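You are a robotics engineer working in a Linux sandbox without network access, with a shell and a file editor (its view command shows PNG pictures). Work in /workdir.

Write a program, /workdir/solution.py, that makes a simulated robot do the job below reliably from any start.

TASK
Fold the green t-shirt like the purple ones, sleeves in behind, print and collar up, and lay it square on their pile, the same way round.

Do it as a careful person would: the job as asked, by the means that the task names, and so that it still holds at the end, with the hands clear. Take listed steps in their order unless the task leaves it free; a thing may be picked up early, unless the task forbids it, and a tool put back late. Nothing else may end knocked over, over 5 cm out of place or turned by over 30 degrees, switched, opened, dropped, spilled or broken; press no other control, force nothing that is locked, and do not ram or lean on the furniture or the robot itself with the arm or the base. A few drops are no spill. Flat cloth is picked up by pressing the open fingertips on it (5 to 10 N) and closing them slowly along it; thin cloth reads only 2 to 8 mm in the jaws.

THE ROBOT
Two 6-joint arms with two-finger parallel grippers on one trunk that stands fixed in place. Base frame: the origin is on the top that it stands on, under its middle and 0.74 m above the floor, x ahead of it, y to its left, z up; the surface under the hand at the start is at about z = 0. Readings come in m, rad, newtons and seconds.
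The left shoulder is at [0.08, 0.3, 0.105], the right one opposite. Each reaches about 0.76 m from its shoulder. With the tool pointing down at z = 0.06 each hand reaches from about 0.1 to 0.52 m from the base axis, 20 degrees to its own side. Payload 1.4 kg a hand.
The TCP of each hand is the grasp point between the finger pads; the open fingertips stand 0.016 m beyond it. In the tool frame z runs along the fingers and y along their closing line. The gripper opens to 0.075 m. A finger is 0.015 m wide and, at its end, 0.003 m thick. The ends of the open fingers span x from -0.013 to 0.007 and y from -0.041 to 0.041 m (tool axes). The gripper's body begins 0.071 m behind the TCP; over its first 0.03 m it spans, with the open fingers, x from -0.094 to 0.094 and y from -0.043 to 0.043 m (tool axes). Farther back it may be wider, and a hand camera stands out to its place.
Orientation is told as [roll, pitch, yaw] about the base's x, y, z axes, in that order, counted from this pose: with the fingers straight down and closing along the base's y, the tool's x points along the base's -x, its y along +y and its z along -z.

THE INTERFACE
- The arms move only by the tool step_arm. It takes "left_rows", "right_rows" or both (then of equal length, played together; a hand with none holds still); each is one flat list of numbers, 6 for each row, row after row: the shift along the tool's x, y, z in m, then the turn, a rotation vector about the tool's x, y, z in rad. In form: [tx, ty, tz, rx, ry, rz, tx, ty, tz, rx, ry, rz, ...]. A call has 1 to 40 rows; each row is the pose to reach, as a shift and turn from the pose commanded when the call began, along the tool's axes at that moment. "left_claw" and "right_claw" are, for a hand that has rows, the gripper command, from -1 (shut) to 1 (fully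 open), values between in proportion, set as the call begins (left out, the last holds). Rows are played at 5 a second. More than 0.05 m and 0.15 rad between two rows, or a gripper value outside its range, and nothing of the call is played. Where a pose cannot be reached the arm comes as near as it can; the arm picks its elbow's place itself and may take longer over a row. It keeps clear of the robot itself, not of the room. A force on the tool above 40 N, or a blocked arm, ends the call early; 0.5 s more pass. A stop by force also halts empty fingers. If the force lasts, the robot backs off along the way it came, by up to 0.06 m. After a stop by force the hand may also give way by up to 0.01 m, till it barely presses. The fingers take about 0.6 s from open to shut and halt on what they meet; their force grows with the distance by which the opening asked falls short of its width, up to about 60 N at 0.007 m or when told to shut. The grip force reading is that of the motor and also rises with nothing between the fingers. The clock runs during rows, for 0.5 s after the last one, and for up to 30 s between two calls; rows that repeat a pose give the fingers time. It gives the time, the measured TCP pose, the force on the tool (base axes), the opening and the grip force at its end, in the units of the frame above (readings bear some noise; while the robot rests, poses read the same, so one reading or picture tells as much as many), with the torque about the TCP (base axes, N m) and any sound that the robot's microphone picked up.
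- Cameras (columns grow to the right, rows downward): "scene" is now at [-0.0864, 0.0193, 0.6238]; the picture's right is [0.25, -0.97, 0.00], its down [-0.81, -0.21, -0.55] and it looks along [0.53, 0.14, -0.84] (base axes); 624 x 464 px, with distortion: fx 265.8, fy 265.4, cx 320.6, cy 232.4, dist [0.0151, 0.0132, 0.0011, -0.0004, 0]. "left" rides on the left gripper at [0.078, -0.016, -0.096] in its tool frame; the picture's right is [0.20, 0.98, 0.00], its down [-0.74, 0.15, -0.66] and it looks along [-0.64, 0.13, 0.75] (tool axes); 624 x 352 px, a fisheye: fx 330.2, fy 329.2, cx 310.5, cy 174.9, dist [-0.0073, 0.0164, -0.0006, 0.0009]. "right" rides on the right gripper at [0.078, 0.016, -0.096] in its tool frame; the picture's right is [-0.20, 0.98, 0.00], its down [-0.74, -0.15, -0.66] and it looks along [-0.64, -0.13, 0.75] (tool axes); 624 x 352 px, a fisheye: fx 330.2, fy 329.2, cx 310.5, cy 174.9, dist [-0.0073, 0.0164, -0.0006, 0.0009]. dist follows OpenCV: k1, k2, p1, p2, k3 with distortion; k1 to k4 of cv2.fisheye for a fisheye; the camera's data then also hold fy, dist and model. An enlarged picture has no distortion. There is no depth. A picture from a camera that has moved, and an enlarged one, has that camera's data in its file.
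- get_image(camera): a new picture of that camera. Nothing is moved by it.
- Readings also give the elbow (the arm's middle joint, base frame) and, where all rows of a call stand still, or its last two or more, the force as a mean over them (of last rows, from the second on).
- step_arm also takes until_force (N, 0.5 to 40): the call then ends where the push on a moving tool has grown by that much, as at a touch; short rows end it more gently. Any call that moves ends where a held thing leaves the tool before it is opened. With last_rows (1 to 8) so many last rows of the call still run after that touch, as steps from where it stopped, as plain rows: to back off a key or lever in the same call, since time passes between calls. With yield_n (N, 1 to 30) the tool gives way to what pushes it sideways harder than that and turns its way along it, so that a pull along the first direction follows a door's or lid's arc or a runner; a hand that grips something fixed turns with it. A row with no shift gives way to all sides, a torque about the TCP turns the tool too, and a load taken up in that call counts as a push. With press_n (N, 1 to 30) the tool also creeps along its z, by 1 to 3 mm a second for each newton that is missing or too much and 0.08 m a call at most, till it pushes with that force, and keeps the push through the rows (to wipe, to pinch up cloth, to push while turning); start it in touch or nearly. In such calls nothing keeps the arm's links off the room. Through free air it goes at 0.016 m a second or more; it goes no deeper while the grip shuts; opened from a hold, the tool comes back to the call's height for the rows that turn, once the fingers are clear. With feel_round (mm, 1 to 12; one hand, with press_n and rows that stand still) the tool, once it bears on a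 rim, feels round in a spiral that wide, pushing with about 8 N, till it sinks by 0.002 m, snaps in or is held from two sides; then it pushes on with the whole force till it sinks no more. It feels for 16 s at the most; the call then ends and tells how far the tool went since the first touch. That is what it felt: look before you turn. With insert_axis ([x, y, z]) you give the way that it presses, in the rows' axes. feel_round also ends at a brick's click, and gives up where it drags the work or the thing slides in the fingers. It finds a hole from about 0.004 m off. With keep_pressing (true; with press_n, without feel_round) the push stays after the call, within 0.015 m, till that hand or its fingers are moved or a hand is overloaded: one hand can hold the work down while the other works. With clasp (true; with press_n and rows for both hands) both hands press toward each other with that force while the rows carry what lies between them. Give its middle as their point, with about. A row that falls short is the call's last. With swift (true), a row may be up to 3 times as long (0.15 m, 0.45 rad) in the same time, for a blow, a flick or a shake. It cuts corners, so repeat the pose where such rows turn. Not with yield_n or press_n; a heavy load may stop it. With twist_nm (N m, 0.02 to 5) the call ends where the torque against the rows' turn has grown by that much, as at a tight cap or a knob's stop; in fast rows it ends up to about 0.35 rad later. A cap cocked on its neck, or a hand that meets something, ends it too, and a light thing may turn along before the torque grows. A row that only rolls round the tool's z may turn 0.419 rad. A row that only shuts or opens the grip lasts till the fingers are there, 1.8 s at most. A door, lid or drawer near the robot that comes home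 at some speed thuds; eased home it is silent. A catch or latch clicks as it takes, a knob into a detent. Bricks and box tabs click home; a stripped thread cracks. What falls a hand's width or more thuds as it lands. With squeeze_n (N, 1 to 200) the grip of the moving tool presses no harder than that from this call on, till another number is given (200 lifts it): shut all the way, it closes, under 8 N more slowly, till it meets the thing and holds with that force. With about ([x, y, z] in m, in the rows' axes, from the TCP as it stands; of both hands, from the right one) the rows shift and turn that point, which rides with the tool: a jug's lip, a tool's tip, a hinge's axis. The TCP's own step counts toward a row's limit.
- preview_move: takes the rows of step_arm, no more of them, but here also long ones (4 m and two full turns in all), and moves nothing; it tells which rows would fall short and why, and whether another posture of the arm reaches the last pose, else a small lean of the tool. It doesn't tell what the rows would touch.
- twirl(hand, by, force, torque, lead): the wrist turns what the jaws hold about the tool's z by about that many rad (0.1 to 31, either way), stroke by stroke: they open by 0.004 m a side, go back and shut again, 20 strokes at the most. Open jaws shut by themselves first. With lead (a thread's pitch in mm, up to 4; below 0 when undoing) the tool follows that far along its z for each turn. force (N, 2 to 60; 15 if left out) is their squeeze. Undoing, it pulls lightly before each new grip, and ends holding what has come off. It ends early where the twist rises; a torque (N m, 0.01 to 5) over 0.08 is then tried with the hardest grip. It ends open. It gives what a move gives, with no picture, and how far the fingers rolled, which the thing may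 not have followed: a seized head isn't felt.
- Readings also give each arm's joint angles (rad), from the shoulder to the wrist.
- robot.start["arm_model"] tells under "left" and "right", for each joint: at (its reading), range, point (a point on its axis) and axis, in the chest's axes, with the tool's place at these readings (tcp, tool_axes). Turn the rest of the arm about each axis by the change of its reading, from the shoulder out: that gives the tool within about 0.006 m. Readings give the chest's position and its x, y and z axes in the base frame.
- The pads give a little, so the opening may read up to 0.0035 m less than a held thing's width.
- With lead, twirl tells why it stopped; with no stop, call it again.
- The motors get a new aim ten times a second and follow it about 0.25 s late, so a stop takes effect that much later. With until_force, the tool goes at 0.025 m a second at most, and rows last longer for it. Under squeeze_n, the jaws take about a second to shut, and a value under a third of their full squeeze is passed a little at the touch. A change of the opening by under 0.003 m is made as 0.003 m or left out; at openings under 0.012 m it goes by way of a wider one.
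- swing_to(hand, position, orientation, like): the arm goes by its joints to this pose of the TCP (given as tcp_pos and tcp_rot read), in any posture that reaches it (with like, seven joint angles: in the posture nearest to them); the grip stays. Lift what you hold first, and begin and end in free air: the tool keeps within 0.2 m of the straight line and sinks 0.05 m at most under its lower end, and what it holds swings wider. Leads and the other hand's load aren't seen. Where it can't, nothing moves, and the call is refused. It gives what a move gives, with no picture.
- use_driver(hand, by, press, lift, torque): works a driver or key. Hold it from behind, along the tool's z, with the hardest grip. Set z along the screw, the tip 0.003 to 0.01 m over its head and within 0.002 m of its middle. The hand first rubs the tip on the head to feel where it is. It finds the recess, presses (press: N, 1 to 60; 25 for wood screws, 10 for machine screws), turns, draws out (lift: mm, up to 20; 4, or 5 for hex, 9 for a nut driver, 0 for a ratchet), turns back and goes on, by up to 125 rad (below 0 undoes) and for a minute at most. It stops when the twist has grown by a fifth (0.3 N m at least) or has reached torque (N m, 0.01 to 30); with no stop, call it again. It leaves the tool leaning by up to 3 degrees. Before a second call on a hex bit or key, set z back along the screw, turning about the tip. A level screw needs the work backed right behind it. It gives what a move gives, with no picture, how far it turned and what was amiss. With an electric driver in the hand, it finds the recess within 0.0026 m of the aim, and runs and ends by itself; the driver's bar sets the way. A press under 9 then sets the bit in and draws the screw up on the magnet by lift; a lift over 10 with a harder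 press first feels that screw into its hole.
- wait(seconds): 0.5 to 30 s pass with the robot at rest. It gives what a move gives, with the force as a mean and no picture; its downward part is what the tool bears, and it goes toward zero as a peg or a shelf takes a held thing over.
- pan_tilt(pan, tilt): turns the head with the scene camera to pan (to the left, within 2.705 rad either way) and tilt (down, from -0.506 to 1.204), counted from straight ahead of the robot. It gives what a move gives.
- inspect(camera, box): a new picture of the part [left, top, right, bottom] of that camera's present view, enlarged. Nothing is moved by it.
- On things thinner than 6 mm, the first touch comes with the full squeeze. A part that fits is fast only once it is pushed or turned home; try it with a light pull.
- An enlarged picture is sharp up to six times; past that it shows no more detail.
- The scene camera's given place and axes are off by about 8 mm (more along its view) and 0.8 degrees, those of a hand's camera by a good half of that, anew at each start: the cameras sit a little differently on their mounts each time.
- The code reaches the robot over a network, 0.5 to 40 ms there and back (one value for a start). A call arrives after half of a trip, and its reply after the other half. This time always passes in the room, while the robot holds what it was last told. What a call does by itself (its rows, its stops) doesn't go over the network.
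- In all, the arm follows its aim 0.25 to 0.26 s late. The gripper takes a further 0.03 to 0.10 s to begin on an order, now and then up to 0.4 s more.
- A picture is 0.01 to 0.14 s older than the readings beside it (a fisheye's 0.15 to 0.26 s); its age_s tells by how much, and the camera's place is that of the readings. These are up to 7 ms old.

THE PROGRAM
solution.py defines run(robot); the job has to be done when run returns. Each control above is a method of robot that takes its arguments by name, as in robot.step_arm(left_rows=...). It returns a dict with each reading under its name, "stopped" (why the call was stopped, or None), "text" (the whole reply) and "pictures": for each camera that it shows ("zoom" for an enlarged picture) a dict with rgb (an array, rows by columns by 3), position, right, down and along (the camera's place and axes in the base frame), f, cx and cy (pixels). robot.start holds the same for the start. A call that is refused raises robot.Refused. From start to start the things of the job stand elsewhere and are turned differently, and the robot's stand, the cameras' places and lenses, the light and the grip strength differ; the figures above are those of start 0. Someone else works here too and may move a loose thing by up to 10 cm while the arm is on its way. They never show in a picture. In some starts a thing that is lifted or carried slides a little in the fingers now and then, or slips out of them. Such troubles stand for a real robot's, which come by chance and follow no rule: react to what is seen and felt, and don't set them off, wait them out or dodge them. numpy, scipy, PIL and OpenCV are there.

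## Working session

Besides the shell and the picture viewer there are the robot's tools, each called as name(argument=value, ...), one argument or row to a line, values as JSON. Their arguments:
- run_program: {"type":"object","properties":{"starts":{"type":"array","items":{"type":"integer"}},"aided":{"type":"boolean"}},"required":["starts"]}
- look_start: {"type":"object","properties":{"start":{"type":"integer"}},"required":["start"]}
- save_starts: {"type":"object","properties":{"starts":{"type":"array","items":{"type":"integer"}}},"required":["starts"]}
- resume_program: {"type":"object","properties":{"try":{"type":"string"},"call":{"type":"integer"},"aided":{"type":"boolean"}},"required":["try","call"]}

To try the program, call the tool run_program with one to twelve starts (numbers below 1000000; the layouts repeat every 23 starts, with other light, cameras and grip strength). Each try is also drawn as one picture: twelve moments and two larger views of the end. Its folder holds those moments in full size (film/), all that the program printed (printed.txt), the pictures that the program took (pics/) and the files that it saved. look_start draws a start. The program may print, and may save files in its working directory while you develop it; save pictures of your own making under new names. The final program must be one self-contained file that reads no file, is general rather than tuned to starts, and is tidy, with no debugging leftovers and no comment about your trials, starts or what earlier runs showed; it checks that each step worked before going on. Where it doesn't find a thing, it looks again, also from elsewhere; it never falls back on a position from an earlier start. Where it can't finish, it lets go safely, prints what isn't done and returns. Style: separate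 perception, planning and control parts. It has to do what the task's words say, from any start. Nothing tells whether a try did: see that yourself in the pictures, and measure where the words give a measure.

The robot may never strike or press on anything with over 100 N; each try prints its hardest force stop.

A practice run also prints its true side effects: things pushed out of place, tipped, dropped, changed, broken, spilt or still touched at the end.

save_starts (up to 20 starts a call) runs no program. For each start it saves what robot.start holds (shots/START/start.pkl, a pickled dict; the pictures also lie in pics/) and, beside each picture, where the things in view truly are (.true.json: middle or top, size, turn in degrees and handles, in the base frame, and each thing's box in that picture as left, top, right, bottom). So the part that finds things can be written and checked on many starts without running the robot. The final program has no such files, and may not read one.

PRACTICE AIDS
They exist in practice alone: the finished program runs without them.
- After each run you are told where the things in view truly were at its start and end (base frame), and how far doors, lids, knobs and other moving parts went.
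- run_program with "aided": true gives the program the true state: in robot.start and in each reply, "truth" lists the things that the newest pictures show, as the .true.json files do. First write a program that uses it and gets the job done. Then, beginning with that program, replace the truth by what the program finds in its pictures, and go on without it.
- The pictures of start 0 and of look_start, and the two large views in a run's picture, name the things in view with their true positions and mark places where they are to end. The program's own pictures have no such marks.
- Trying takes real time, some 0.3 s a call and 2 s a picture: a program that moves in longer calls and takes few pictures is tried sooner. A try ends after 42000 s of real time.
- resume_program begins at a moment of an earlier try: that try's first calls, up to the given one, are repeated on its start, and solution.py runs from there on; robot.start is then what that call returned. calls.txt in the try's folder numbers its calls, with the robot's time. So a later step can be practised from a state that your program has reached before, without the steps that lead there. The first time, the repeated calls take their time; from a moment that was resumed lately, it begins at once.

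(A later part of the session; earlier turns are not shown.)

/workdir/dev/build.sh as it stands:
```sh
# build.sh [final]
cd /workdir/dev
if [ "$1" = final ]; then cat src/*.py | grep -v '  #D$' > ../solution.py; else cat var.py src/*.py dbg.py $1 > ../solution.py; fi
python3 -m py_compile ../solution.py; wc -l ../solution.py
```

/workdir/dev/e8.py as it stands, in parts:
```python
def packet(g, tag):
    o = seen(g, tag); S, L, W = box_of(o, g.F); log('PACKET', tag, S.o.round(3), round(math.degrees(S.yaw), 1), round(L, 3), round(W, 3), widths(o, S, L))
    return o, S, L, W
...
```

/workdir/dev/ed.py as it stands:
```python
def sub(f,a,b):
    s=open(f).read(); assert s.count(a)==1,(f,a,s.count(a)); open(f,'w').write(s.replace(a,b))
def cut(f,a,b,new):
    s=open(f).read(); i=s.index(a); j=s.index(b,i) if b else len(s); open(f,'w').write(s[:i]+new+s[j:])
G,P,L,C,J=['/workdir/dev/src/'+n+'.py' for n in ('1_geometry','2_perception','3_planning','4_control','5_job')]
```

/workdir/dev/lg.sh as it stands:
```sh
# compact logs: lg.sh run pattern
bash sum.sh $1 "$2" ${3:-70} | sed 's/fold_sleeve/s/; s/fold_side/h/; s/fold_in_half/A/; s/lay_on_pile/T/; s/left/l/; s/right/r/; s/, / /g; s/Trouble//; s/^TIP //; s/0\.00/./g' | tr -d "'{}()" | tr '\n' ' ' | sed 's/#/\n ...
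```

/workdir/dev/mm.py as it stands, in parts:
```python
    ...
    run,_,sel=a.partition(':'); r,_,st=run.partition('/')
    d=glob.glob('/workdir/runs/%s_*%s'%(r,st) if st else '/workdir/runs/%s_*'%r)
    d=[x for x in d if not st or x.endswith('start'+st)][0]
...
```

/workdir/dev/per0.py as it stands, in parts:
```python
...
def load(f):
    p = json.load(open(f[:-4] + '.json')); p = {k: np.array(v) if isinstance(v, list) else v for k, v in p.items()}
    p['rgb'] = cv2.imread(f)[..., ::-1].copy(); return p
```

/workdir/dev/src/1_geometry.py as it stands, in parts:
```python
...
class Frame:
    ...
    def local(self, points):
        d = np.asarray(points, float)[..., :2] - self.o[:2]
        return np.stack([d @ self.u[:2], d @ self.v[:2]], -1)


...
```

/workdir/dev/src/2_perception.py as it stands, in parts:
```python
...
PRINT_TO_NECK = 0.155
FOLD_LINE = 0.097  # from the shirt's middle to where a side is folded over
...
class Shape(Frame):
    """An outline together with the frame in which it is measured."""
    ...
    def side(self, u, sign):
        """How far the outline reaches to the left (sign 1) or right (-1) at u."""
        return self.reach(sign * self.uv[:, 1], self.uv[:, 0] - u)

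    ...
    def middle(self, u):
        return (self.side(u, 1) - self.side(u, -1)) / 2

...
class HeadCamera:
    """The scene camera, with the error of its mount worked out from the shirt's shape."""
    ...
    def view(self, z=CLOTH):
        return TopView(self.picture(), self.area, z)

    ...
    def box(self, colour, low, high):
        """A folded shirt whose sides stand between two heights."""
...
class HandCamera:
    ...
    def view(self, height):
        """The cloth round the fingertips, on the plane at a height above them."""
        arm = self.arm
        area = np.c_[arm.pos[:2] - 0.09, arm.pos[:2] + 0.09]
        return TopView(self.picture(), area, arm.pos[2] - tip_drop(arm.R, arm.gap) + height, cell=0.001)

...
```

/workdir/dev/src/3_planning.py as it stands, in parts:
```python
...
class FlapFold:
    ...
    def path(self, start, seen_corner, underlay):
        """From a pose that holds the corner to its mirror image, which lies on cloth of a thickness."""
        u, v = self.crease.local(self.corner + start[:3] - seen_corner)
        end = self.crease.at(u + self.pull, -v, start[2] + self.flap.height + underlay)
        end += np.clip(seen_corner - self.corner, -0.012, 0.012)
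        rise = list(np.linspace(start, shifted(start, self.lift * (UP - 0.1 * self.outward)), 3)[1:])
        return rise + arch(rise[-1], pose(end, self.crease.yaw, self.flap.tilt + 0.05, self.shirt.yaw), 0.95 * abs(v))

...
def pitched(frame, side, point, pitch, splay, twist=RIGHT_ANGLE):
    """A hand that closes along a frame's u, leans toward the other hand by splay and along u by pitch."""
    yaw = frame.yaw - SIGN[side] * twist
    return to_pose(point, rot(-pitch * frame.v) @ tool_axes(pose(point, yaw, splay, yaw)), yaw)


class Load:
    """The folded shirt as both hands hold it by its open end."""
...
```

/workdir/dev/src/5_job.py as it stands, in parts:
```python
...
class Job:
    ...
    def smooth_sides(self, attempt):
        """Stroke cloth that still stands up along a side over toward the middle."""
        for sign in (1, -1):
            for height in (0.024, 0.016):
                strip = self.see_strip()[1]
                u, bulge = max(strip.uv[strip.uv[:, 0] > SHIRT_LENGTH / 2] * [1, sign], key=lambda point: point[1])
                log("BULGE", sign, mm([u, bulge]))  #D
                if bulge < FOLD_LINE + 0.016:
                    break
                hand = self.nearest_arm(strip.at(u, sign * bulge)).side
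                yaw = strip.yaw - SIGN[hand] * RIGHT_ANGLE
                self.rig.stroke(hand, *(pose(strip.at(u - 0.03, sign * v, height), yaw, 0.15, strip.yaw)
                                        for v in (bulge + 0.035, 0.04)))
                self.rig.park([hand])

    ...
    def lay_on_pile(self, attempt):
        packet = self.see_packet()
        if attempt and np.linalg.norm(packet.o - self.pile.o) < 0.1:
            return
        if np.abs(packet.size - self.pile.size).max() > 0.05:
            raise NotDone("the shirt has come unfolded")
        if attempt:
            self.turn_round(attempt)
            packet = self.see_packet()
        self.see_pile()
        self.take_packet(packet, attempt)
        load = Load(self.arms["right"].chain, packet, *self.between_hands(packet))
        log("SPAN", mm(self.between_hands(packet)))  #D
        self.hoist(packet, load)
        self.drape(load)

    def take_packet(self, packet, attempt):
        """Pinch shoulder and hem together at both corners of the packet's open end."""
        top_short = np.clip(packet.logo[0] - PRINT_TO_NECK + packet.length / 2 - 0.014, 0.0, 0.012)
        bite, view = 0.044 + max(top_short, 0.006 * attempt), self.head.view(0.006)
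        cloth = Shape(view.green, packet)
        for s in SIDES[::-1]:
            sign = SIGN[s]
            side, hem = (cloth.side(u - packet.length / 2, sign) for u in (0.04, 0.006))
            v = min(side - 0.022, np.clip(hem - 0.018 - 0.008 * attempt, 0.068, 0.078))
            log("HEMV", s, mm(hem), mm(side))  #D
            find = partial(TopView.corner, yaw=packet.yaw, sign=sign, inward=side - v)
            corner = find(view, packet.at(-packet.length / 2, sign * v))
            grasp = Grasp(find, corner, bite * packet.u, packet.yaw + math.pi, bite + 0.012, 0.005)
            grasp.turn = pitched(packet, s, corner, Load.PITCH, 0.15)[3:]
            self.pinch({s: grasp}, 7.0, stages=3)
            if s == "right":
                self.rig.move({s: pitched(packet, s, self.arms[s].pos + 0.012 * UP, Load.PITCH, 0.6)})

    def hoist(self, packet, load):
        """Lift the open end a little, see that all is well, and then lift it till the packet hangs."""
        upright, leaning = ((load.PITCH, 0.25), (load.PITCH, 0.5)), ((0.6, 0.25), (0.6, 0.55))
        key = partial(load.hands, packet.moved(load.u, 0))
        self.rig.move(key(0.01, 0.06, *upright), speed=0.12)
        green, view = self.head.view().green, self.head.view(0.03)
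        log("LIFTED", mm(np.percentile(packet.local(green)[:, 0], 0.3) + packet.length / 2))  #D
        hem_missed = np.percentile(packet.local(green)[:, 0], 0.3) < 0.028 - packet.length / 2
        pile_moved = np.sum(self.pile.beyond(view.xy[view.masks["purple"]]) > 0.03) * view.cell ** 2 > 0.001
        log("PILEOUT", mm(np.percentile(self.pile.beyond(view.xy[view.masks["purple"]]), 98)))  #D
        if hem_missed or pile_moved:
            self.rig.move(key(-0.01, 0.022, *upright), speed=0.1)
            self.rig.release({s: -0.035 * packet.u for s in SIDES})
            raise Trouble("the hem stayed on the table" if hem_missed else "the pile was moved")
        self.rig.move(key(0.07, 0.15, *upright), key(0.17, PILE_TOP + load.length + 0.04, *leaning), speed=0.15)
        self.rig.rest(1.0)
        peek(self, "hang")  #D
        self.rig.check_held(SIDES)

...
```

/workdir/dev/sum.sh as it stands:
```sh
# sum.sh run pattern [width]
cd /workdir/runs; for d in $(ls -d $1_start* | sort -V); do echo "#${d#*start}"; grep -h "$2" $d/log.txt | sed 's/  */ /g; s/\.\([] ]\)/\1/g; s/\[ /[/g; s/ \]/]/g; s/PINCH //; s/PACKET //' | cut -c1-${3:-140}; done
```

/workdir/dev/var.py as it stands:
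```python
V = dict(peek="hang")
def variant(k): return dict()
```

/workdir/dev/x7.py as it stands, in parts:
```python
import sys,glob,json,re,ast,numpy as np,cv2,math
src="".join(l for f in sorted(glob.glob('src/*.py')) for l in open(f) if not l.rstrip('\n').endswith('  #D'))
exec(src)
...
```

run_program(
  starts=[2001,2002,2003,2004,2005,2006,2007,2008,2009,2010,2011,2012],
  aided=false,
)

```text
start 2001: the program ran to its end; ended at 307 s after 231 calls; force stops 0; side effects: none; picture: runs/069_start2001/film.png
truly, at the start (base frame, m): green t-shirt middle [0.311, 0.027, 0.002], its own corners (two of the hem, then the upper outer ends) [[0.586, 0.185, 0.002], [0.554, -0.178, 0.003], [0.16, -0.235, 0.003], [0.209, 0.311, 0.003]], the middle of its top edge [0.088, 0.047, 0.002], 100% lying open; folded purple t-shirt middle [0.46, 0.408, 0.031], turned 89.0 degrees; folded purple t-shirt middle [0.454, 0.401, 0.01], turned 87.0 degrees
truly, at the end (base frame, m): green t-shirt middle [0.463, 0.404, 0.053], its own corners (two of the hem, then the upper outer ends) [[0.365, 0.379, 0.051], [0.362, 0.445, 0.05], [0.451, 0.397, 0.046], [0.505, 0.366, 0.046]], the middle of its top edge [0.348, 0.408, 0.051], 28% lying open; folded purple t-shirt middle [0.458, 0.407, 0.031], turned 89.0 degrees; folded purple t-shirt middle [0.452, 0.401, 0.01], turned 86.0 degrees
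The green shirt lies folded on the pile.

start 2002: the program ran to its end; ended at 293 s after 225 calls; force stops 0; side effects: none; picture: runs/069_start2002/film.png
truly, at the start (base frame, m): green t-shirt middle [0.33, 0.027, 0.002], its own corners (two of the hem, then the upper outer ends) [[0.588, 0.212, 0.002], [0.591, -0.153, 0.003], [0.205, -0.248, 0.003], [0.201, 0.301, 0.003]], the middle of its top edge [0.106, 0.025, 0.002], 100% lying open; folded purple t-shirt middle [0.408, 0.405, 0.031], turned 99.0 degrees; folded purple t-shirt middle [0.403, 0.398, 0.01], turned 96.0 degrees
truly, at the end (base frame, m): green t-shirt middle [0.416, 0.404, 0.053], its own corners (two of the hem, then the upper outer ends) [[0.33, 0.375, 0.05], [0.329, 0.418, 0.05], [0.397, 0.364, 0.061], [0.455, 0.369, 0.047]], the middle of its top edge [0.3, 0.395, 0.049], 28% lying open; folded purple t-shirt middle [0.407, 0.405, 0.031], turned 98.0 degrees; folded purple t-shirt middle [0.402, 0.398, 0.01], turned 96.0 degrees
The green shirt lies folded on the pile.

start 2003: the program ran to its end; ended at 289 s after 225 calls; force stops 0; side effects: none; picture: runs/069_start2003/film.png
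truly, at the start (base frame, m): green t-shirt middle [0.317, -0.022, 0.002], its own corners (two of the hem, then the upper outer ends) [[0.589, 0.14, 0.002], [0.562, -0.223, 0.003], [0.169, -0.286, 0.003], [0.211, 0.261, 0.003]], the middle of its top edge [0.093, -0.005, 0.002], 100% lying open; folded purple t-shirt middle [0.393, 0.363, 0.031], turned 89.0 degrees; folded purple t-shirt middle [0.387, 0.357, 0.01], turned 86.0 degrees
truly, at the end (base frame, m): green t-shirt middle [0.403, 0.358, 0.053], its own corners (two of the hem, then the upper outer ends) [[0.302, 0.332, 0.05], [0.312, 0.405, 0.05], [0.385, 0.314, 0.061], [0.426, 0.335, 0.046]], the middle of its top edge [0.284, 0.365, 0.049], 27% lying open; folded purple t-shirt middle [0.393, 0.363, 0.031], turned 89.0 degrees; folded purple t-shirt middle [0.387, 0.357, 0.01], turned 86.0 degrees
The green shirt lies folded on the pile.

start 2004: the program ran to its end; ended at 307 s after 235 calls; force stops 0; side effects: none; picture: runs/069_start2004/film.png
truly, at the start (base frame, m): green t-shirt middle [0.299, 0.016, 0.002], its own corners (two of the hem, then the upper outer ends) [[0.581, 0.161, 0.002], [0.531, -0.2, 0.003], [0.136, -0.238, 0.003], [0.211, 0.306, 0.003]], the middle of its top edge [0.077, 0.047, 0.002], 100% lying open; folded purple t-shirt middle [0.432, 0.361, 0.031], turned 83.0 degrees; folded purple t-shirt middle [0.425, 0.356, 0.01], turned 80.0 degrees
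truly, at the end (base frame, m): green t-shirt middle [0.45, 0.335, 0.054], its own corners (two of the hem, then the upper outer ends) [[0.356, 0.336, 0.045], [0.429, 0.241, 0.002], [0.489, 0.39, 0.053], [0.48, 0.308, 0.06]], the middle of its top edge [0.324, 0.367, 0.043], 29% lying open; folded purple t-shirt middle [0.431, 0.361, 0.031], turned 83.0 degrees; folded purple t-shirt middle [0.425, 0.355, 0.01], turned 80.0 degrees
Not done: square it on the pile (its corners lie up to 4.6 cm off the pile's, and cloth sticks out by 1.6 cm).

start 2005: the program ran to its end; ended at 296 s after 234 calls; force stops 0; side effects: none; picture: runs/069_start2005/film.png
truly, at the start (base frame, m): green t-shirt middle [0.305, -0.035, 0.002], its own corners (two of the hem, then the upper outer ends) [[0.567, 0.145, 0.002], [0.563, -0.219, 0.003], [0.176, -0.308, 0.003], [0.181, 0.241, 0.003]], the middle of its top edge [0.081, -0.033, 0.002], 100% lying open; folded purple t-shirt middle [0.379, 0.356, 0.031], turned 83.0 degrees; folded purple t-shirt middle [0.372, 0.35, 0.01], turned 80.0 degrees
truly, at the end (base frame, m): green t-shirt middle [0.379, 0.354, 0.053], its own corners (two of the hem, then the upper outer ends) [[0.278, 0.336, 0.051], [0.295, 0.413, 0.05], [0.355, 0.32, 0.064], [0.394, 0.331, 0.046]], the middle of its top edge [0.264, 0.374, 0.049], 27% lying open; folded purple t-shirt middle [0.378, 0.355, 0.031], turned 83.0 degrees; folded purple t-shirt middle [0.372, 0.35, 0.01], turned 80.0 degrees
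The green shirt lies folded on the pile.

start 2006: the program ran to its end; ended at 315 s after 235 calls; force stops 0; side effects: none; picture: runs/069_start2006/film.png
truly, at the start (base frame, m): green t-shirt middle [0.325, 0.017, 0.002], its own corners (two of the hem, then the upper outer ends) [[0.585, 0.199, 0.002], [0.584, -0.166, 0.003], [0.197, -0.257, 0.003], [0.198, 0.292, 0.003]], the middle of its top edge [0.101, 0.018, 0.002], 100% lying open; folded purple t-shirt middle [0.461, 0.394, 0.031], turned 88.0 degrees; folded purple t-shirt middle [0.455, 0.388, 0.01], turned 86.0 degrees
truly, at the end (base frame, m): green t-shirt middle [0.472, 0.39, 0.053], its own corners (two of the hem, then the upper outer ends) [[0.361, 0.378, 0.064], [0.369, 0.429, 0.051], [0.451, 0.376, 0.046], [0.521, 0.346, 0.048]], the middle of its top edge [0.363, 0.397, 0.059], 28% lying open; folded purple t-shirt middle [0.459, 0.393, 0.031], turned 88.0 degrees; folded purple t-shirt middle [0.453, 0.387, 0.01], turned 86.0 degrees
The green shirt lies folded on the pile.

start 2007: the program ran to its end; ended at 387 s after 307 calls; force stops 0; side effects: none; picture: runs/069_start2007/film.png
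truly, at the start (base frame, m): green t-shirt middle [0.306, 0.006, 0.002], its own corners (two of the hem, then the upper outer ends) [[0.588, 0.153, 0.002], [0.539, -0.209, 0.003], [0.143, -0.249, 0.003], [0.216, 0.296, 0.003]], the middle of its top edge [0.084, 0.036, 0.002], 100% lying open; folded purple t-shirt middle [0.489, 0.35, 0.031], turned 86.0 degrees; folded purple t-shirt middle [0.483, 0.344, 0.01], turned 84.0 degrees
truly, at the end (base frame, m): green t-shirt middle [0.311, 0.003, 0.015], its own corners (two of the hem, then the upper outer ends) [[0.229, 0.026, 0.024], [0.236, 0.069, 0.019], [0.261, -0.021, 0.021], [0.357, -0.017, 0.011]], the middle of its top edge [0.212, -0.042, 0.003], 28% lying open; folded purple t-shirt middle [0.489, 0.35, 0.031], turned 86.0 degrees; folded purple t-shirt middle [0.483, 0.344, 0.01], turned 84.0 degrees
Not done: lay it on the pile; pat it smooth; square it on the pile (the hem stayed on the table).

start 2008: the program ran to its end; ended at 292 s after 234 calls; force stops 0; side effects: none; picture: runs/069_start2008/film.png
truly, at the start (base frame, m): green t-shirt middle [0.304, 0.017, 0.002], its own corners (two of the hem, then the upper outer ends) [[0.573, 0.187, 0.002], [0.555, -0.177, 0.003], [0.164, -0.251, 0.003], [0.191, 0.298, 0.003]], the middle of its top edge [0.081, 0.028, 0.002], 100% lying open; folded purple t-shirt middle [0.362, 0.417, 0.031], turned 87.0 degrees; folded purple t-shirt middle [0.356, 0.411, 0.01], turned 84.0 degrees
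truly, at the end (base frame, m): green t-shirt middle [0.37, 0.419, 0.053], its own corners (two of the hem, then the upper outer ends) [[0.265, 0.405, 0.051], [0.29, 0.466, 0.054], [0.352, 0.378, 0.063], [0.401, 0.404, 0.051]], the middle of its top edge [0.254, 0.434, 0.048], 27% lying open; folded purple t-shirt middle [0.361, 0.416, 0.031], turned 87.0 degrees; folded purple t-shirt middle [0.355, 0.41, 0.01], turned 84.0 degrees
The green shirt lies folded on the pile.

start 2009: the program ran to its end; ended at 301 s after 232 calls; force stops 0; side effects: none; picture: runs/069_start2009/film.png
truly, at the start (base frame, m): green t-shirt middle [0.315, 0.022, 0.002], its own corners (two of the hem, then the upper outer ends) [[0.59, 0.179, 0.002], [0.556, -0.184, 0.003], [0.162, -0.239, 0.003], [0.214, 0.307, 0.003]], the middle of its top edge [0.092, 0.043, 0.002], 100% lying open; folded purple t-shirt middle [0.396, 0.414, 0.031], turned 90.0 degrees; folded purple t-shirt middle [0.391, 0.408, 0.01], turned 87.0 degrees
truly, at the end (base frame, m): green t-shirt middle [0.402, 0.417, 0.052], its own corners (two of the hem, then the upper outer ends) [[0.304, 0.385, 0.05], [0.308, 0.469, 0.053], [0.384, 0.4, 0.046], [0.445, 0.386, 0.046]], the middle of its top edge [0.282, 0.403, 0.047], 29% lying open; folded purple t-shirt middle [0.396, 0.414, 0.031], turned 90.0 degrees; folded purple t-shirt middle [0.39, 0.408, 0.01], turned 87.0 degrees
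The green shirt lies folded on the pile.

start 2010: the program ran to its end; ended at 315 s after 237 calls; force stops 0; side effects: none; picture: runs/069_start2010/film.png
truly, at the start (base frame, m): green t-shirt middle [0.317, 0.012, 0.002], its own corners (two of the hem, then the upper outer ends) [[0.586, 0.18, 0.002], [0.567, -0.184, 0.003], [0.176, -0.255, 0.003], [0.205, 0.293, 0.003]], the middle of its top edge [0.094, 0.024, 0.002], 100% lying open; folded purple t-shirt middle [0.444, 0.38, 0.031], turned 89.0 degrees; folded purple t-shirt middle [0.439, 0.374, 0.01], turned 87.0 degrees
truly, at the end (base frame, m): green t-shirt middle [0.456, 0.384, 0.053], its own corners (two of the hem, then the upper outer ends) [[0.352, 0.351, 0.051], [0.372, 0.425, 0.049], [0.445, 0.346, 0.058], [0.465, 0.373, 0.046]], the middle of its top edge [0.333, 0.39, 0.043], 28% lying open; folded purple t-shirt middle [0.444, 0.38, 0.031], turned 89.0 degrees; folded purple t-shirt middle [0.439, 0.374, 0.01], turned 87.0 degrees
The green shirt lies folded on the pile.

start 2011: the program ran to its end; ended at 457 s after 302 calls; force stops 0; side effects: none; picture: runs/069_start2011/film.png
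truly, at the start (base frame, m): green t-shirt middle [0.361, -0.329, 0.002], its own corners (two of the hem, then the upper outer ends) [[0.568, -0.088, 0.002], [0.658, -0.442, 0.003], [0.306, -0.626, 0.003], [0.171, -0.094, 0.003]], the middle of its top edge [0.144, -0.384, 0.002], 100% lying open; folded purple t-shirt middle [0.367, 0.058, 0.031], turned 113.0 degrees; folded purple t-shirt middle [0.364, 0.05, 0.01], turned 110.0 degrees
truly, at the end (base frame, m): green t-shirt middle [0.374, 0.062, 0.054], its own corners (two of the hem, then the upper outer ends) [[0.322, 0.017, 0.05], [0.28, 0.056, 0.053], [0.369, 0.016, 0.064], [0.42, 0.039, 0.047]], the middle of its top edge [0.261, 0.026, 0.045], 28% lying open
The green shirt lies folded on the pile.

start 2012: the program ran to its end; ended at 298 s after 230 calls; force stops 0; side effects: none; picture: runs/069_start2012/film.png
truly, at the start (base frame, m): green t-shirt middle [0.325, -0.034, 0.002], its own corners (two of the hem, then the upper outer ends) [[0.572, 0.165, 0.002], [0.597, -0.199, 0.003], [0.217, -0.317, 0.003], [0.18, 0.231, 0.003]], the middle of its top edge [0.102, -0.05, 0.002], 100% lying open; folded purple t-shirt middle [0.433, 0.299, 0.031], turned 100.0 degrees; folded purple t-shirt middle [0.428, 0.291, 0.01], turned 97.0 degrees
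truly, at the end (base frame, m): green t-shirt middle [0.439, 0.294, 0.053], its own corners (two of the hem, then the upper outer ends) [[0.347, 0.261, 0.052], [0.346, 0.304, 0.051], [0.442, 0.28, 0.047], [0.49, 0.25, 0.053]], the middle of its top edge [0.325, 0.271, 0.05], 28% lying open; folded purple t-shirt middle [0.432, 0.298, 0.031], turned 100.0 degrees; folded purple t-shirt middle [0.428, 0.291, 0.01], turned 97.0 degrees
The green shirt lies folded on the pile.
```

```bash
cd /workdir/dev; python3 fin.py 4 310 069
```

```text
(no output)
```

View /workdir/pics/m.png

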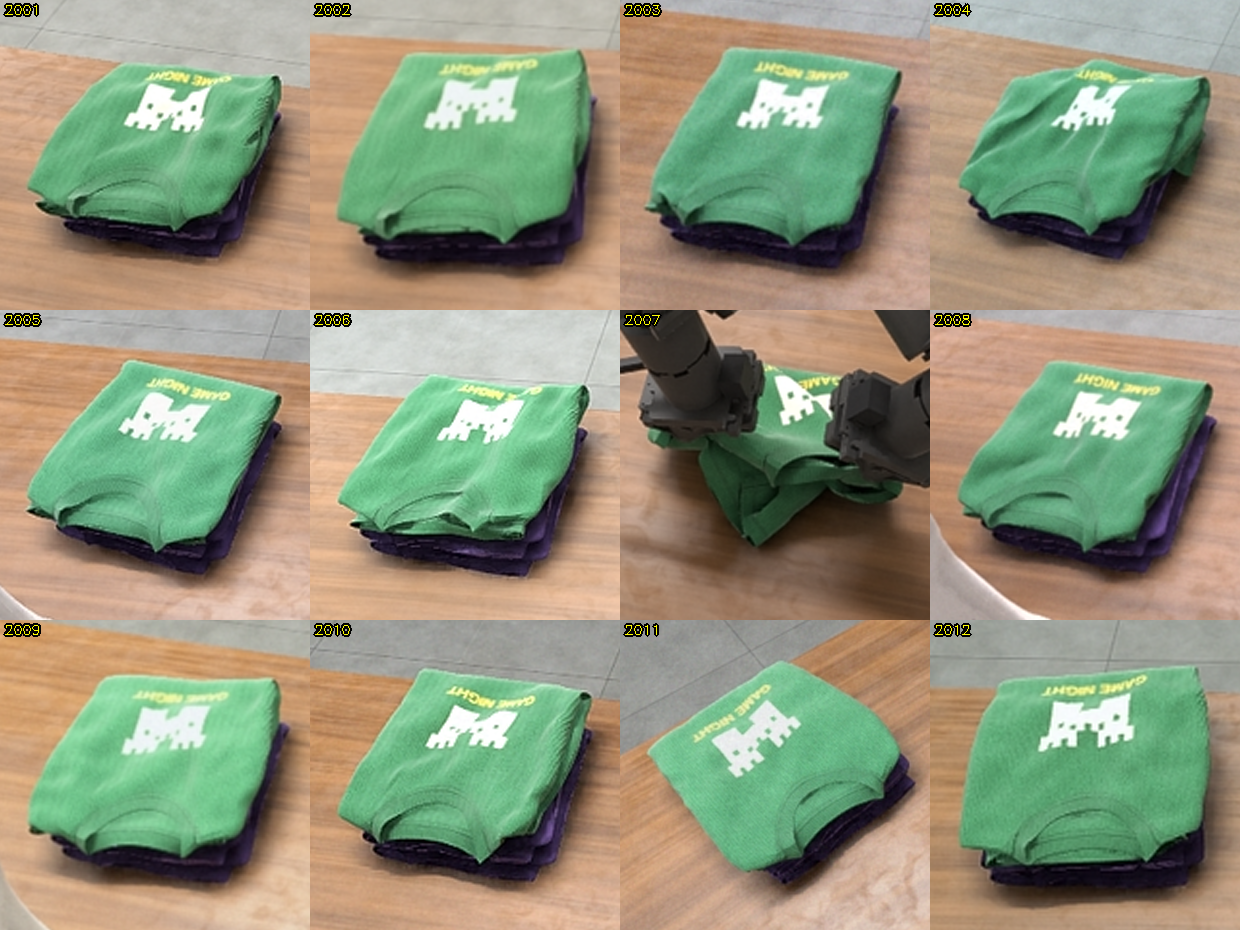

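```bash
cd /workdir/dev; for s in 2004 2007; do ls ../runs/069_start$s/pics/*.png | sed 's#.*/##; s/.png//' | awk -F_ '$1>130' | tr '\n' ' '; echo; done; cat mont.py | head -20; sed -n '165,200p' ../runs/069_start2004/calls.txt | cut -c1-150
```

```text
135_zoom 136_zoom 137_zoom 138_zoom 139_zoom 140_zoom 150_left 151_right 156_zoom 162_zoom 163_zoom 174_zoom 184_zoom 185_zoom 186_zoom 187_zoom 194_right 205_left 210_zoom 211_zoom 218_zoom 224_zoom 230_zoom 235_zoom 263_zoom 
133_zoom 134_zoom 135_zoom 140_zoom 141_zoom 142_zoom 144_zoom 154_left 155_right 161_right 166_zoom 172_zoom 173_zoom 184_zoom 194_zoom 195_zoom 196_zoom 197_zoom 204_right 215_left 220_zoom 221_zoom 230_zoom 231_zoom 232_zoom 233_zoom 234_zoom 241_right 252_left 257_zoom 258_zoom 267_zoom 268_zoom 269_zoom 270_zoom 271_zoom 277_right 288_left 293_zoom 294_zoom 303_zoom 304_zoom 305_zoom 306_zoom 307_zoom 313_right 319_right 330_left 335_zoom 336_zoom 
import sys,glob,cv2,numpy as np,os
def main(run,pat='*',cols=3,w=624,first=0,last=999):
    d=sorted(glob.glob('/workdir/runs/%s*'%run))[-1]
    fs=[f for f in sorted(glob.glob(d+'/pics/'+pat+'.png')) if not os.path.basename(f).startswith('000')][first:last]
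    h=int(w*464/624)
    ims=[]
    for f in fs:
        im=cv2.imread(f); s=min(w/im.shape[1],h/im.shape[0]); im=cv2.resize(im,None,fx=s,fy=s,interpolation=cv2.INTER_AREA)
        o=np.zeros((h,w,3),np.uint8); o[:im.shape[0],:im.shape[1]]=im[:h,:w]
        cv2.putText(o,os.path.basename(f),(4,16),0,0.5,(0,255,255),1); ims.append(o)
    while len(ims)%cols: ims.append(np.zeros((h,w,3),np.uint8))
    cv2.imwrite('/workdir/pics/m.png',np.vstack([np.hstack(ims[i:i+cols]) for i in range(0,len(ims),cols)]))
    print(d,len(fs))
a=sys.argv[1:]
main(a[0],*(a[1:2]),*map(int,a[2:]))
165 210.0 s step_arm
166 210.9 s step_arm
167 212.1 s step_arm
168 212.1 s get_image
169 213.4 s step_arm
170 215.3 s step_arm
171 216.6 s step_arm
172 218.1 s step_arm
173 222.5 s step_arm
174 223.4 s step_arm
175 224.5 s step_arm
176 225.4 s step_arm
177 226.6 s step_arm
178 226.6 s get_image
179 227.9 s step_arm
180 229.3 s step_arm
181 230.6 s step_arm
182 231.9 s step_arm
183 231.9 s inspect
184 232.0 s inspect
185 234.6 s step_arm
186 236.1 s wait
187 239.9 s step_arm
188 240.9 s step_arm
189 244.1 s step_arm
190 244.1 s inspect
191 247.2 s step_arm
192 249.2 s step_arm
193 250.3 s step_arm
194 253.2 s step_arm
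195 253.3 s inspect
196 256.5 s step_arm
197 258.4 s step_arm
198 259.4 s step_arm
199 262.5 s step_arm
200 262.6 s inspect
```

```bash
cd /workdir/dev; cat > sel.py <<'EOF'
"""sel.py cols w run_start:n,n,n ... : chosen pictures; zooms are cropped round the green"""
import sys,glob,cv2,numpy as np
cols,W=int(sys.argv[1]),int(sys.argv[2]); H=int(W*0.75); ims=[]
for a in sys.argv[3:]:
    r,ns=a.split(':'); r,s=r.split('/'); d=sorted(glob.glob('/workdir/runs/%s_*%s'%(r,s)))[-1]
    for n in ns.split(','):
        f=glob.glob(d+'/pics/%03d_*.png'%int(n))[0]; im=cv2.imread(f)
        if 'zoom' in f:
            x=cv2.GaussianBlur(im,(0,0),1).astype(float); t=x.sum(2)+15
            m=((x[...,1]-x[...,2])/t>0.07)&((x[...,1]-x[...,0])/t>0.03)
            bx,by,w,h=cv2.boundingRect(cv2.morphologyEx(m.astype('u1'),2,np.ones((7,7)))); k=min(W/w,H/h)/1.12
        else: bx,by,w,h=78,0,468,352; k=W/w
        o=cv2.warpAffine(im,np.array([[k,0,W/2-(bx+w/2)*k],[0,k,H/2-(by+h/2)*k]]),(W,H),flags=cv2.INTER_CUBIC)
        t=s+' '+n; cv2.putText(o,t,(4,14),0,0.45,(0,0,0),3); cv2.putText(o,t,(4,14),0,0.45,(0,255,255),1); ims.append(o)
while len(ims)%cols: ims.append(np.zeros_like(ims[0]))
cv2.imwrite('/workdir/pics/m.png',np.vstack([np.hstack(ims[i:i+cols]) for i in range(0,len(ims),cols)]))
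EOF
python3 sel.py 4 380 069/2004:140,156,162,187,194,205,210,218
```

```text
(no output)
```

View /workdir/pics/m.png

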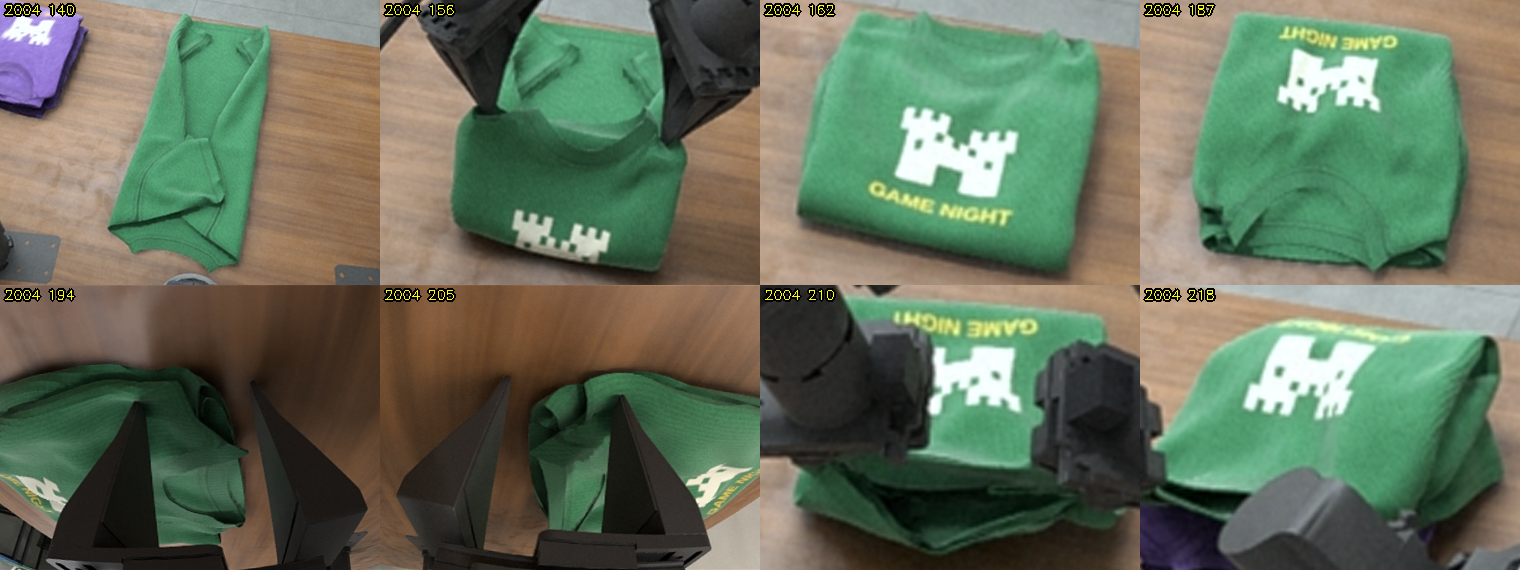

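```bash
cd /workdir/dev; python3 sel.py 4 380 069/2007:133,144,172,197,204,215,220,234
```

```text
(no output)
```

View /workdir/pics/m.png

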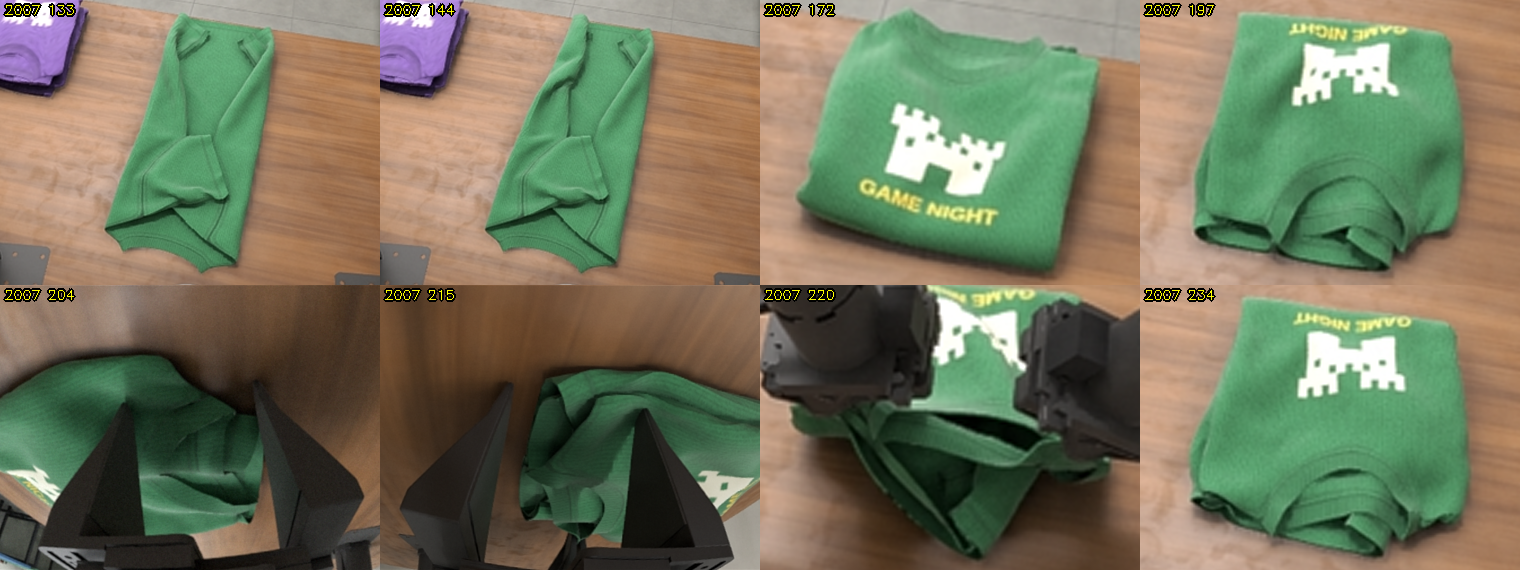

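```bash
cd /workdir/runs; for d in 0[456]*_*; do [ -f $d/log.txt ] && grep -q BULGE $d/log.txt && echo $d $(grep BULGE $d/log.txt | sed 's/BULGE //; s/left/L/; s/right/R/' | tr -d '[],') $(grep RESULT $d/log.txt | sed 's/.*\] [-0-9.]* \[/[/'); done | sed 's/_start/ /' | tail -48; for d in 069_*; do echo -n "$d $(ls $d/pics/*zoom.png | sed 's#.*/##; s/_zoom.png//' | awk '$1>125 && $1<160' | tr '\n' ' ')"; echo; done
```

```text
044 1002 L 409 108 R 257 101 [236, 221] off 9 out 14
044 1003 L 408 101 R 412 98 [234, 220] off 14 out 16
044 1004 L 382 104 R 382 105 [219, 220] off 15 out 11
044 1007 L 423 101 R 380 98 [227, 212] off 10 out 6
044 1009 L 409 106 R 279 101 [234, 198] off 11 out 21
044 1012 L 431 106 R 329 99 [233, 218] off 12 out 12
048 1002 L 417 108 R 251 101
048 1003 L 429 106 R 432 95
048 1004 L 398 103 R 294 99
048 1005 L 408 114 R 256 99
048 1007 L 435 102 R 385 98
048 1012 L 428 108 R 243 99
050 1009 L 412 108 R 261 101 [226, 224] off 17 out 9
050 1013 L 439 97 R 292 94 [224, 205] off 14 out 13
051 1015 L 420 101 R 344 97 [230, 210] off 8 out 7
051 1016 L 297 103 R 329 100 [237, 224] off 12 out 5
051 1018 L 375 100 R 330 97 [232, 208] off 9 out 10
051 1019 L 430 101 R 259 97 [226, 218] off 18 out 15
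051 1020 L 427 100 R 310 99 [232, 213] off 13 out 12
051 1021 L 412 109 R 242 96 [238, 209] off 11 out 7
055 1023 L 335 99 R 260 96 [231, 211] off 9 out 9
055 1024 L 302 100 R 265 97 [234, 220] off 15 out 10
055 1025 L 421 105 R 253 98 [225, 219] off 20 out 8
055 1026 L 389 104 R 344 98
055 1027 L 427 112 R 253 97 [230, 225] off 17 out 9
055 1028 L 424 105 R 259 91 [232, 209] off 13 out 9
059 1022 L 242 96 R 467 96
065 1026 L 374 105 R 288 95 [229, 212] off 17 out 10
065 1029 L 430 101 R 246 97 [230, 216] off 9 out 15
065 1045 L 293 98 R 447 99 [231, 218] off 37 out 16
065 1068 L 258 93 R 458 94 [226, 213] off 14 out 12
067 1002 L 406 109 R 323 119 R 332 115
068 1030 L 414 105 R 331 100 [234, 218] off 13 out 5
068 1091 L 314 96 R 450 94 [233, 216] off 24 out 11
069_start2001 135 136 137 138 139 140 156 
069_start2002 126 141 142 143 144 145 146 
069_start2003 140 141 142 143 144 145 
069_start2004 135 136 137 138 139 140 156 
069_start2005 141 142 143 144 145 146 
069_start2006 126 127 142 143 144 149 150 151 152 
069_start2007 133 134 135 140 141 142 144 
069_start2008 139 140 141 142 143 144 
069_start2009 135 136 137 138 139 140 
069_start2010 140 141 142 143 144 145 
069_start2011 137 138 139 140 141 152 
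069_start2012 134 135 136 137 138 139 155 
```

```bash
cd /workdir/dev; A=""; for s in 2001 2002 2003 2004 2005 2006 2008 2009 2010 2012; do d=../runs/069_start$s; n=$(ls $d/pics/*.png | sed 's#.*/##' | awk -F_ '/left/{f=1;next} /zoom/&&f{n=$1;f=0} END{print n}'); A="$A 069/$s:$n"; done; echo $A; python3 sel.py 5 310 $A; ls ../runs/069_start2004/film
```

```text
069/2001:210 069/2002:216 069/2003:214 069/2004:210 069/2005:219 069/2006:222 069/2008:214 069/2009:217 069/2010:222 069/2012:216
00_0s.png
01_19s.png
02_41s.png
03_59s.png
04_79s.png
05_100s.png
06_126s.png
07_153s.png
08_184s.png
09_222s.png
10_263s.png
11_307s.png
```

View /workdir/pics/m.png

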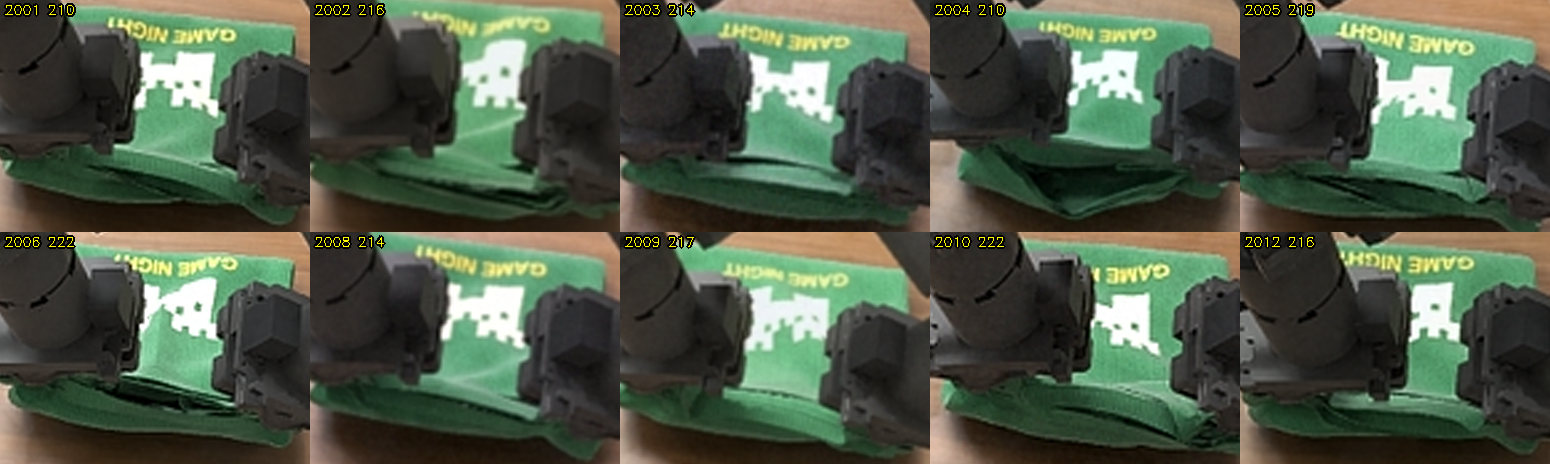

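```bash
cd /workdir/dev; cat > x8.py <<'EOF'
import sys,glob,os,numpy as np,cv2,math
src="".join(l for f in sorted(glob.glob('src/*.py')) for l in open(f) if not l.rstrip('\n').endswith('  #D'))
exec(src)
from per0 import load
mm=lambda x: np.round(np.asarray(x)*1000).astype(int).tolist()
for d in [d for r in sys.argv[1:] for d in sorted(glob.glob('../runs/%s_*'%r))]:
    fs=sorted(glob.glob(d+'/pics/*.png')); kinds=[os.path.basename(f)[4:-4] for f in fs]
    for k in range(30,len(fs)-2):
        if kinds[k-2:k+2] in (['right','left','zoom','zoom'],['left','left','zoom','zoom']) and int(os.path.basename(fs[k])[:3])>185:
            j=max(i for i in range(k) if kinds[i]=='zoom')
            H=HeadCamera.__new__(HeadCamera); H.area=np.array([[0.05,0.65],[-0.45,0.25]]); H.picture=lambda:load(fs[j])
            try: pk=H.box('green',0.004,0.016)
            except Trouble: continue
            cl=Shape(H.view(0.006).green,pk)
            try: hv=[mm(cl.side(0.006-pk.length/2,s)) for s in (1,-1)]
            except Trouble: hv=None
            H.picture=lambda:load(fs[k]); u,v=pk.local(H.view().green).T; u=u+pk.length/2
            prof=[u[np.abs(v-a)<0.005].min(initial=0.2) for a in np.linspace(0.09,-0.09,7)]
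            print(d[8:].replace('_start',' '),mm(pk.size),mm(pk.logo[0]-PRINT_TO_NECK+pk.length/2),hv,mm(np.percentile(u,0.3)),mm(prof))
EOF
python3 x8.py 069 068 065 055 051 050 044
```

```text
069 2001 [234, 206] 16 [92, 92] 53 [59, 54, 53, 56, 62, 63, 52]
069 2002 [226, 199] 12 [85, 83] 45 [54, 49, 46, 44, 45, 54, 57]
069 2003 [234, 203] 13 [100, 94] 48 [56, 53, 50, 48, 47, 51, 53]
069 2004 [226, 204] 9 [92, 92] 27 [48, 38, 31, 24, 38, 51, 57]
069 2005 [228, 196] 11 [97, 92] 52 [56, 52, 52, 55, 60, 65, 58]
069 2006 [230, 198] 21 [89, 92] 60 [69, 61, 59, 62, 65, 66, 64]
069 2007 [238, 205] 31 [99, 57] 4 [85, 54, 27, 8, 1, 55, 72]
069 2007 [233, 212] 19 [93, 57] 7 [76, 61, 27, 4, 22, 64, 61]
069 2007 [221, 221] 6 [112, 90] -6 [71, 43, 11, -8, 7, 60, 59]
069 2008 [232, 202] 13 [95, 92] 56 [62, 60, 58, 58, 60, 64, 53]
069 2009 [229, 209] 7 [103, 91] 50 [55, 51, 50, 51, 51, 51, 50]
069 2010 [230, 206] 5 [91, 100] 52 [63, 56, 52, 51, 53, 55, 55]
069 2011 [230, 201] 6 [96, 87] 32 [45, 40, 39, 32, 30, 35, 52]
069 2012 [228, 201] 14 [86, 84] 54 [58, 52, 56, 60, 61, 64, 61]
068 1030 [230, 202] 12 [96, 95] 53 [69, 67, 61, 55, 52, 53, 60]
068 1091 [239, 209] 22 [95, 96] 55 [56, 54, 55, 58, 65, 65, 68]
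065 1026 [235, 211] 15 [88, 90] 51 [53, 51, 51, 51, 56, 61, 53]
065 1029 [233, 212] 14 [87, 98] 52 [60, 58, 57, 52, 51, 54, 55]
065 1045 [235, 206] 14 [95, 91] 53 [63, 55, 51, 54, 56, 69, 73]
065 1068 [233, 209] 13 [87, 87] 44 [51, 42, 44, 51, 59, 65, 67]
055 1023 [227, 198] 13 [88, 95] 50 [59, 59, 52, 50, 49, 52, 57]
055 1024 [229, 206] 12 [96, 96] 53 [61, 56, 53, 53, 52, 57, 57]
055 1025 [229, 200] 20 [98, 91] 60 [70, 61, 59, 64, 66, 70, 61]
055 1026 [237, 210] 19 [92, 91] 51 [66, 62, 56, 51, 51, 51, 59]
055 1027 [232, 205] 11 [94, 92] 54 [57, 55, 53, 54, 59, 62, 56]
055 1028 [227, 202] 8 [102, 87] 54 [61, 56, 53, 54, 63, 65, 57]
051 1015 [236, 202] 20 [101, 93] 62 [68, 61, 63, 64, 67, 69, 62]
051 1016 [235, 210] 16 [97, 93] 53 [56, 54, 52, 52, 57, 63, 61]
051 1018 [225, 195] 17 [98, 72] 61 [72, 72, 65, 61, 61, 61, 63]
051 1019 [228, 202] 10 [93, 94] 45 [57, 52, 46, 45, 43, 53, 51]
051 1020 [235, 203] 16 [93, 95] 54 [62, 60, 54, 53, 53, 57, 54]
051 1021 [228, 204] 7 [93, 91] 55 [60, 59, 59, 59, 60, 61, 53]
050 1009 [228, 214] 10 [103, 96] 54 [60, 57, 55, 54, 54, 56, 56]
050 1013 [226, 194] 12 [86, 89] 46 [59, 50, 45, 47, 51, 58, 55]
```

```bash
cd /workdir/dev; python3 - <<'EOF'
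from ed import *
sub(J,'< 0.028 - packet.length / 2','< 0.037 - 0.004 * attempt - packet.length / 2')
sub(J,'self.hoist(packet, load)','self.hoist(packet, load, attempt)')
sub(J,'def hoist(self, packet, load):','def hoist(self, packet, load, attempt):')
sub(J,'for v in (bulge + 0.035, 0.04)))','for v in (bulge + 0.035, FOLD_LINE - 0.012)))')
sub(J,'"""Stroke cloth that still stands up along a side over toward the middle."""','"""Nudge cloth that bulges out along a side back to the fold line."""')
sub(J,'pitched(packet, s, corner, Load.PITCH, 0.15)','pitched(packet, s, corner, Load.PITCH + 0.03 * attempt, 0.15)')
EOF
bash build.sh
```

```text
1445 ../solution.py
```

run_program(
  starts=[2004,2007],
  aided=true,
)

```text
start 2004: the program ran to its end; ended at 307 s after 230 calls; force stops 0; side effects: none; picture: runs/070_start2004/film.png
truly, at the start (base frame, m): green t-shirt middle [0.299, 0.016, 0.002], its own corners (two of the hem, then the upper outer ends) [[0.581, 0.161, 0.002], [0.531, -0.2, 0.003], [0.136, -0.238, 0.003], [0.211, 0.306, 0.003]], the middle of its top edge [0.077, 0.047, 0.002], 100% lying open; folded purple t-shirt middle [0.432, 0.361, 0.031], turned 83.0 degrees; folded purple t-shirt middle [0.425, 0.356, 0.01], turned 80.0 degrees
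truly, at the end (base frame, m): green t-shirt middle [0.442, 0.358, 0.053], its own corners (two of the hem, then the upper outer ends) [[0.341, 0.344, 0.051], [0.347, 0.416, 0.05], [0.421, 0.324, 0.059], [0.474, 0.318, 0.046]], the middle of its top edge [0.321, 0.374, 0.044], 28% lying open; folded purple t-shirt middle [0.432, 0.361, 0.031], turned 83.0 degrees; folded purple t-shirt middle [0.425, 0.356, 0.01], turned 80.0 degrees
The green shirt lies folded on the pile.

start 2007: the program ran to its end; ended at 343 s after 262 calls; force stops 0; side effects: none; picture: runs/070_start2007/film.png
truly, at the start (base frame, m): green t-shirt middle [0.306, 0.006, 0.002], its own corners (two of the hem, then the upper outer ends) [[0.588, 0.153, 0.002], [0.539, -0.209, 0.003], [0.143, -0.249, 0.003], [0.216, 0.296, 0.003]], the middle of its top edge [0.084, 0.036, 0.002], 100% lying open; folded purple t-shirt middle [0.489, 0.35, 0.031], turned 86.0 degrees; folded purple t-shirt middle [0.483, 0.344, 0.01], turned 84.0 degrees
truly, at the end (base frame, m): green t-shirt middle [0.498, 0.352, 0.053], its own corners (two of the hem, then the upper outer ends) [[0.408, 0.343, 0.05], [0.408, 0.407, 0.05], [0.488, 0.315, 0.066], [0.526, 0.339, 0.046]], the middle of its top edge [0.378, 0.363, 0.045], 28% lying open; folded purple t-shirt middle [0.489, 0.35, 0.031], turned 86.0 degrees; folded purple t-shirt middle [0.483, 0.344, 0.01], turned 84.0 degrees
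The green shirt lies folded on the pile.
```

```bash
cd /workdir/dev; bash lg.sh 070 "^RESULT\|^DRAPED\|^FAIL\|^BULGE\|^LIFTED\|^HEMV\|^PINCH lay\|^TIP lay" 120; python3 x8.py 070
```

```text
#2004 BULGE 1 [417 105] BULGE -1 [313 99] HEMV r 94 101 T r [0 -6] [2 -2] z 0 T [.77] moved [20] HEMV l 98 106 T l [0 3] [2 1] z 2 T [.41] moved [19] LIFTED 51 DRAPED [117 98 114 204] DRAPED [117 105 107 204] RESULT [2 -1] 0.8 [235 211] off 5 out 9 
#2007 FAIL 0 stopped in row 6 l hand: the held thing left the tool; the commanded pose is now the measured one BULGE 1 [404 106] BULGE -1 [272 98] HEMV r 76 100 T r [1 -1] [4 1] z 4 T [.85] moved [21] HEMV l 102 109 T l [-4 0] [-3 -2] z 3 T [.73] moved [23] LIFTED 50 DRAPED [117 115 93 203] DRAPED [117 109 97 203] DRAPED [117 107 101 203] RESULT [2 4] 0.0 [236 209] off 4 out 12 
070 2004 [227, 200] 9 [97, 91] 50 [54, 50, 50, 50, 53, 61, 52]
070 2007 [234, 206] 17 [103, 76] 51 [70, 71, 66, 57, 51, 49, 54]
```

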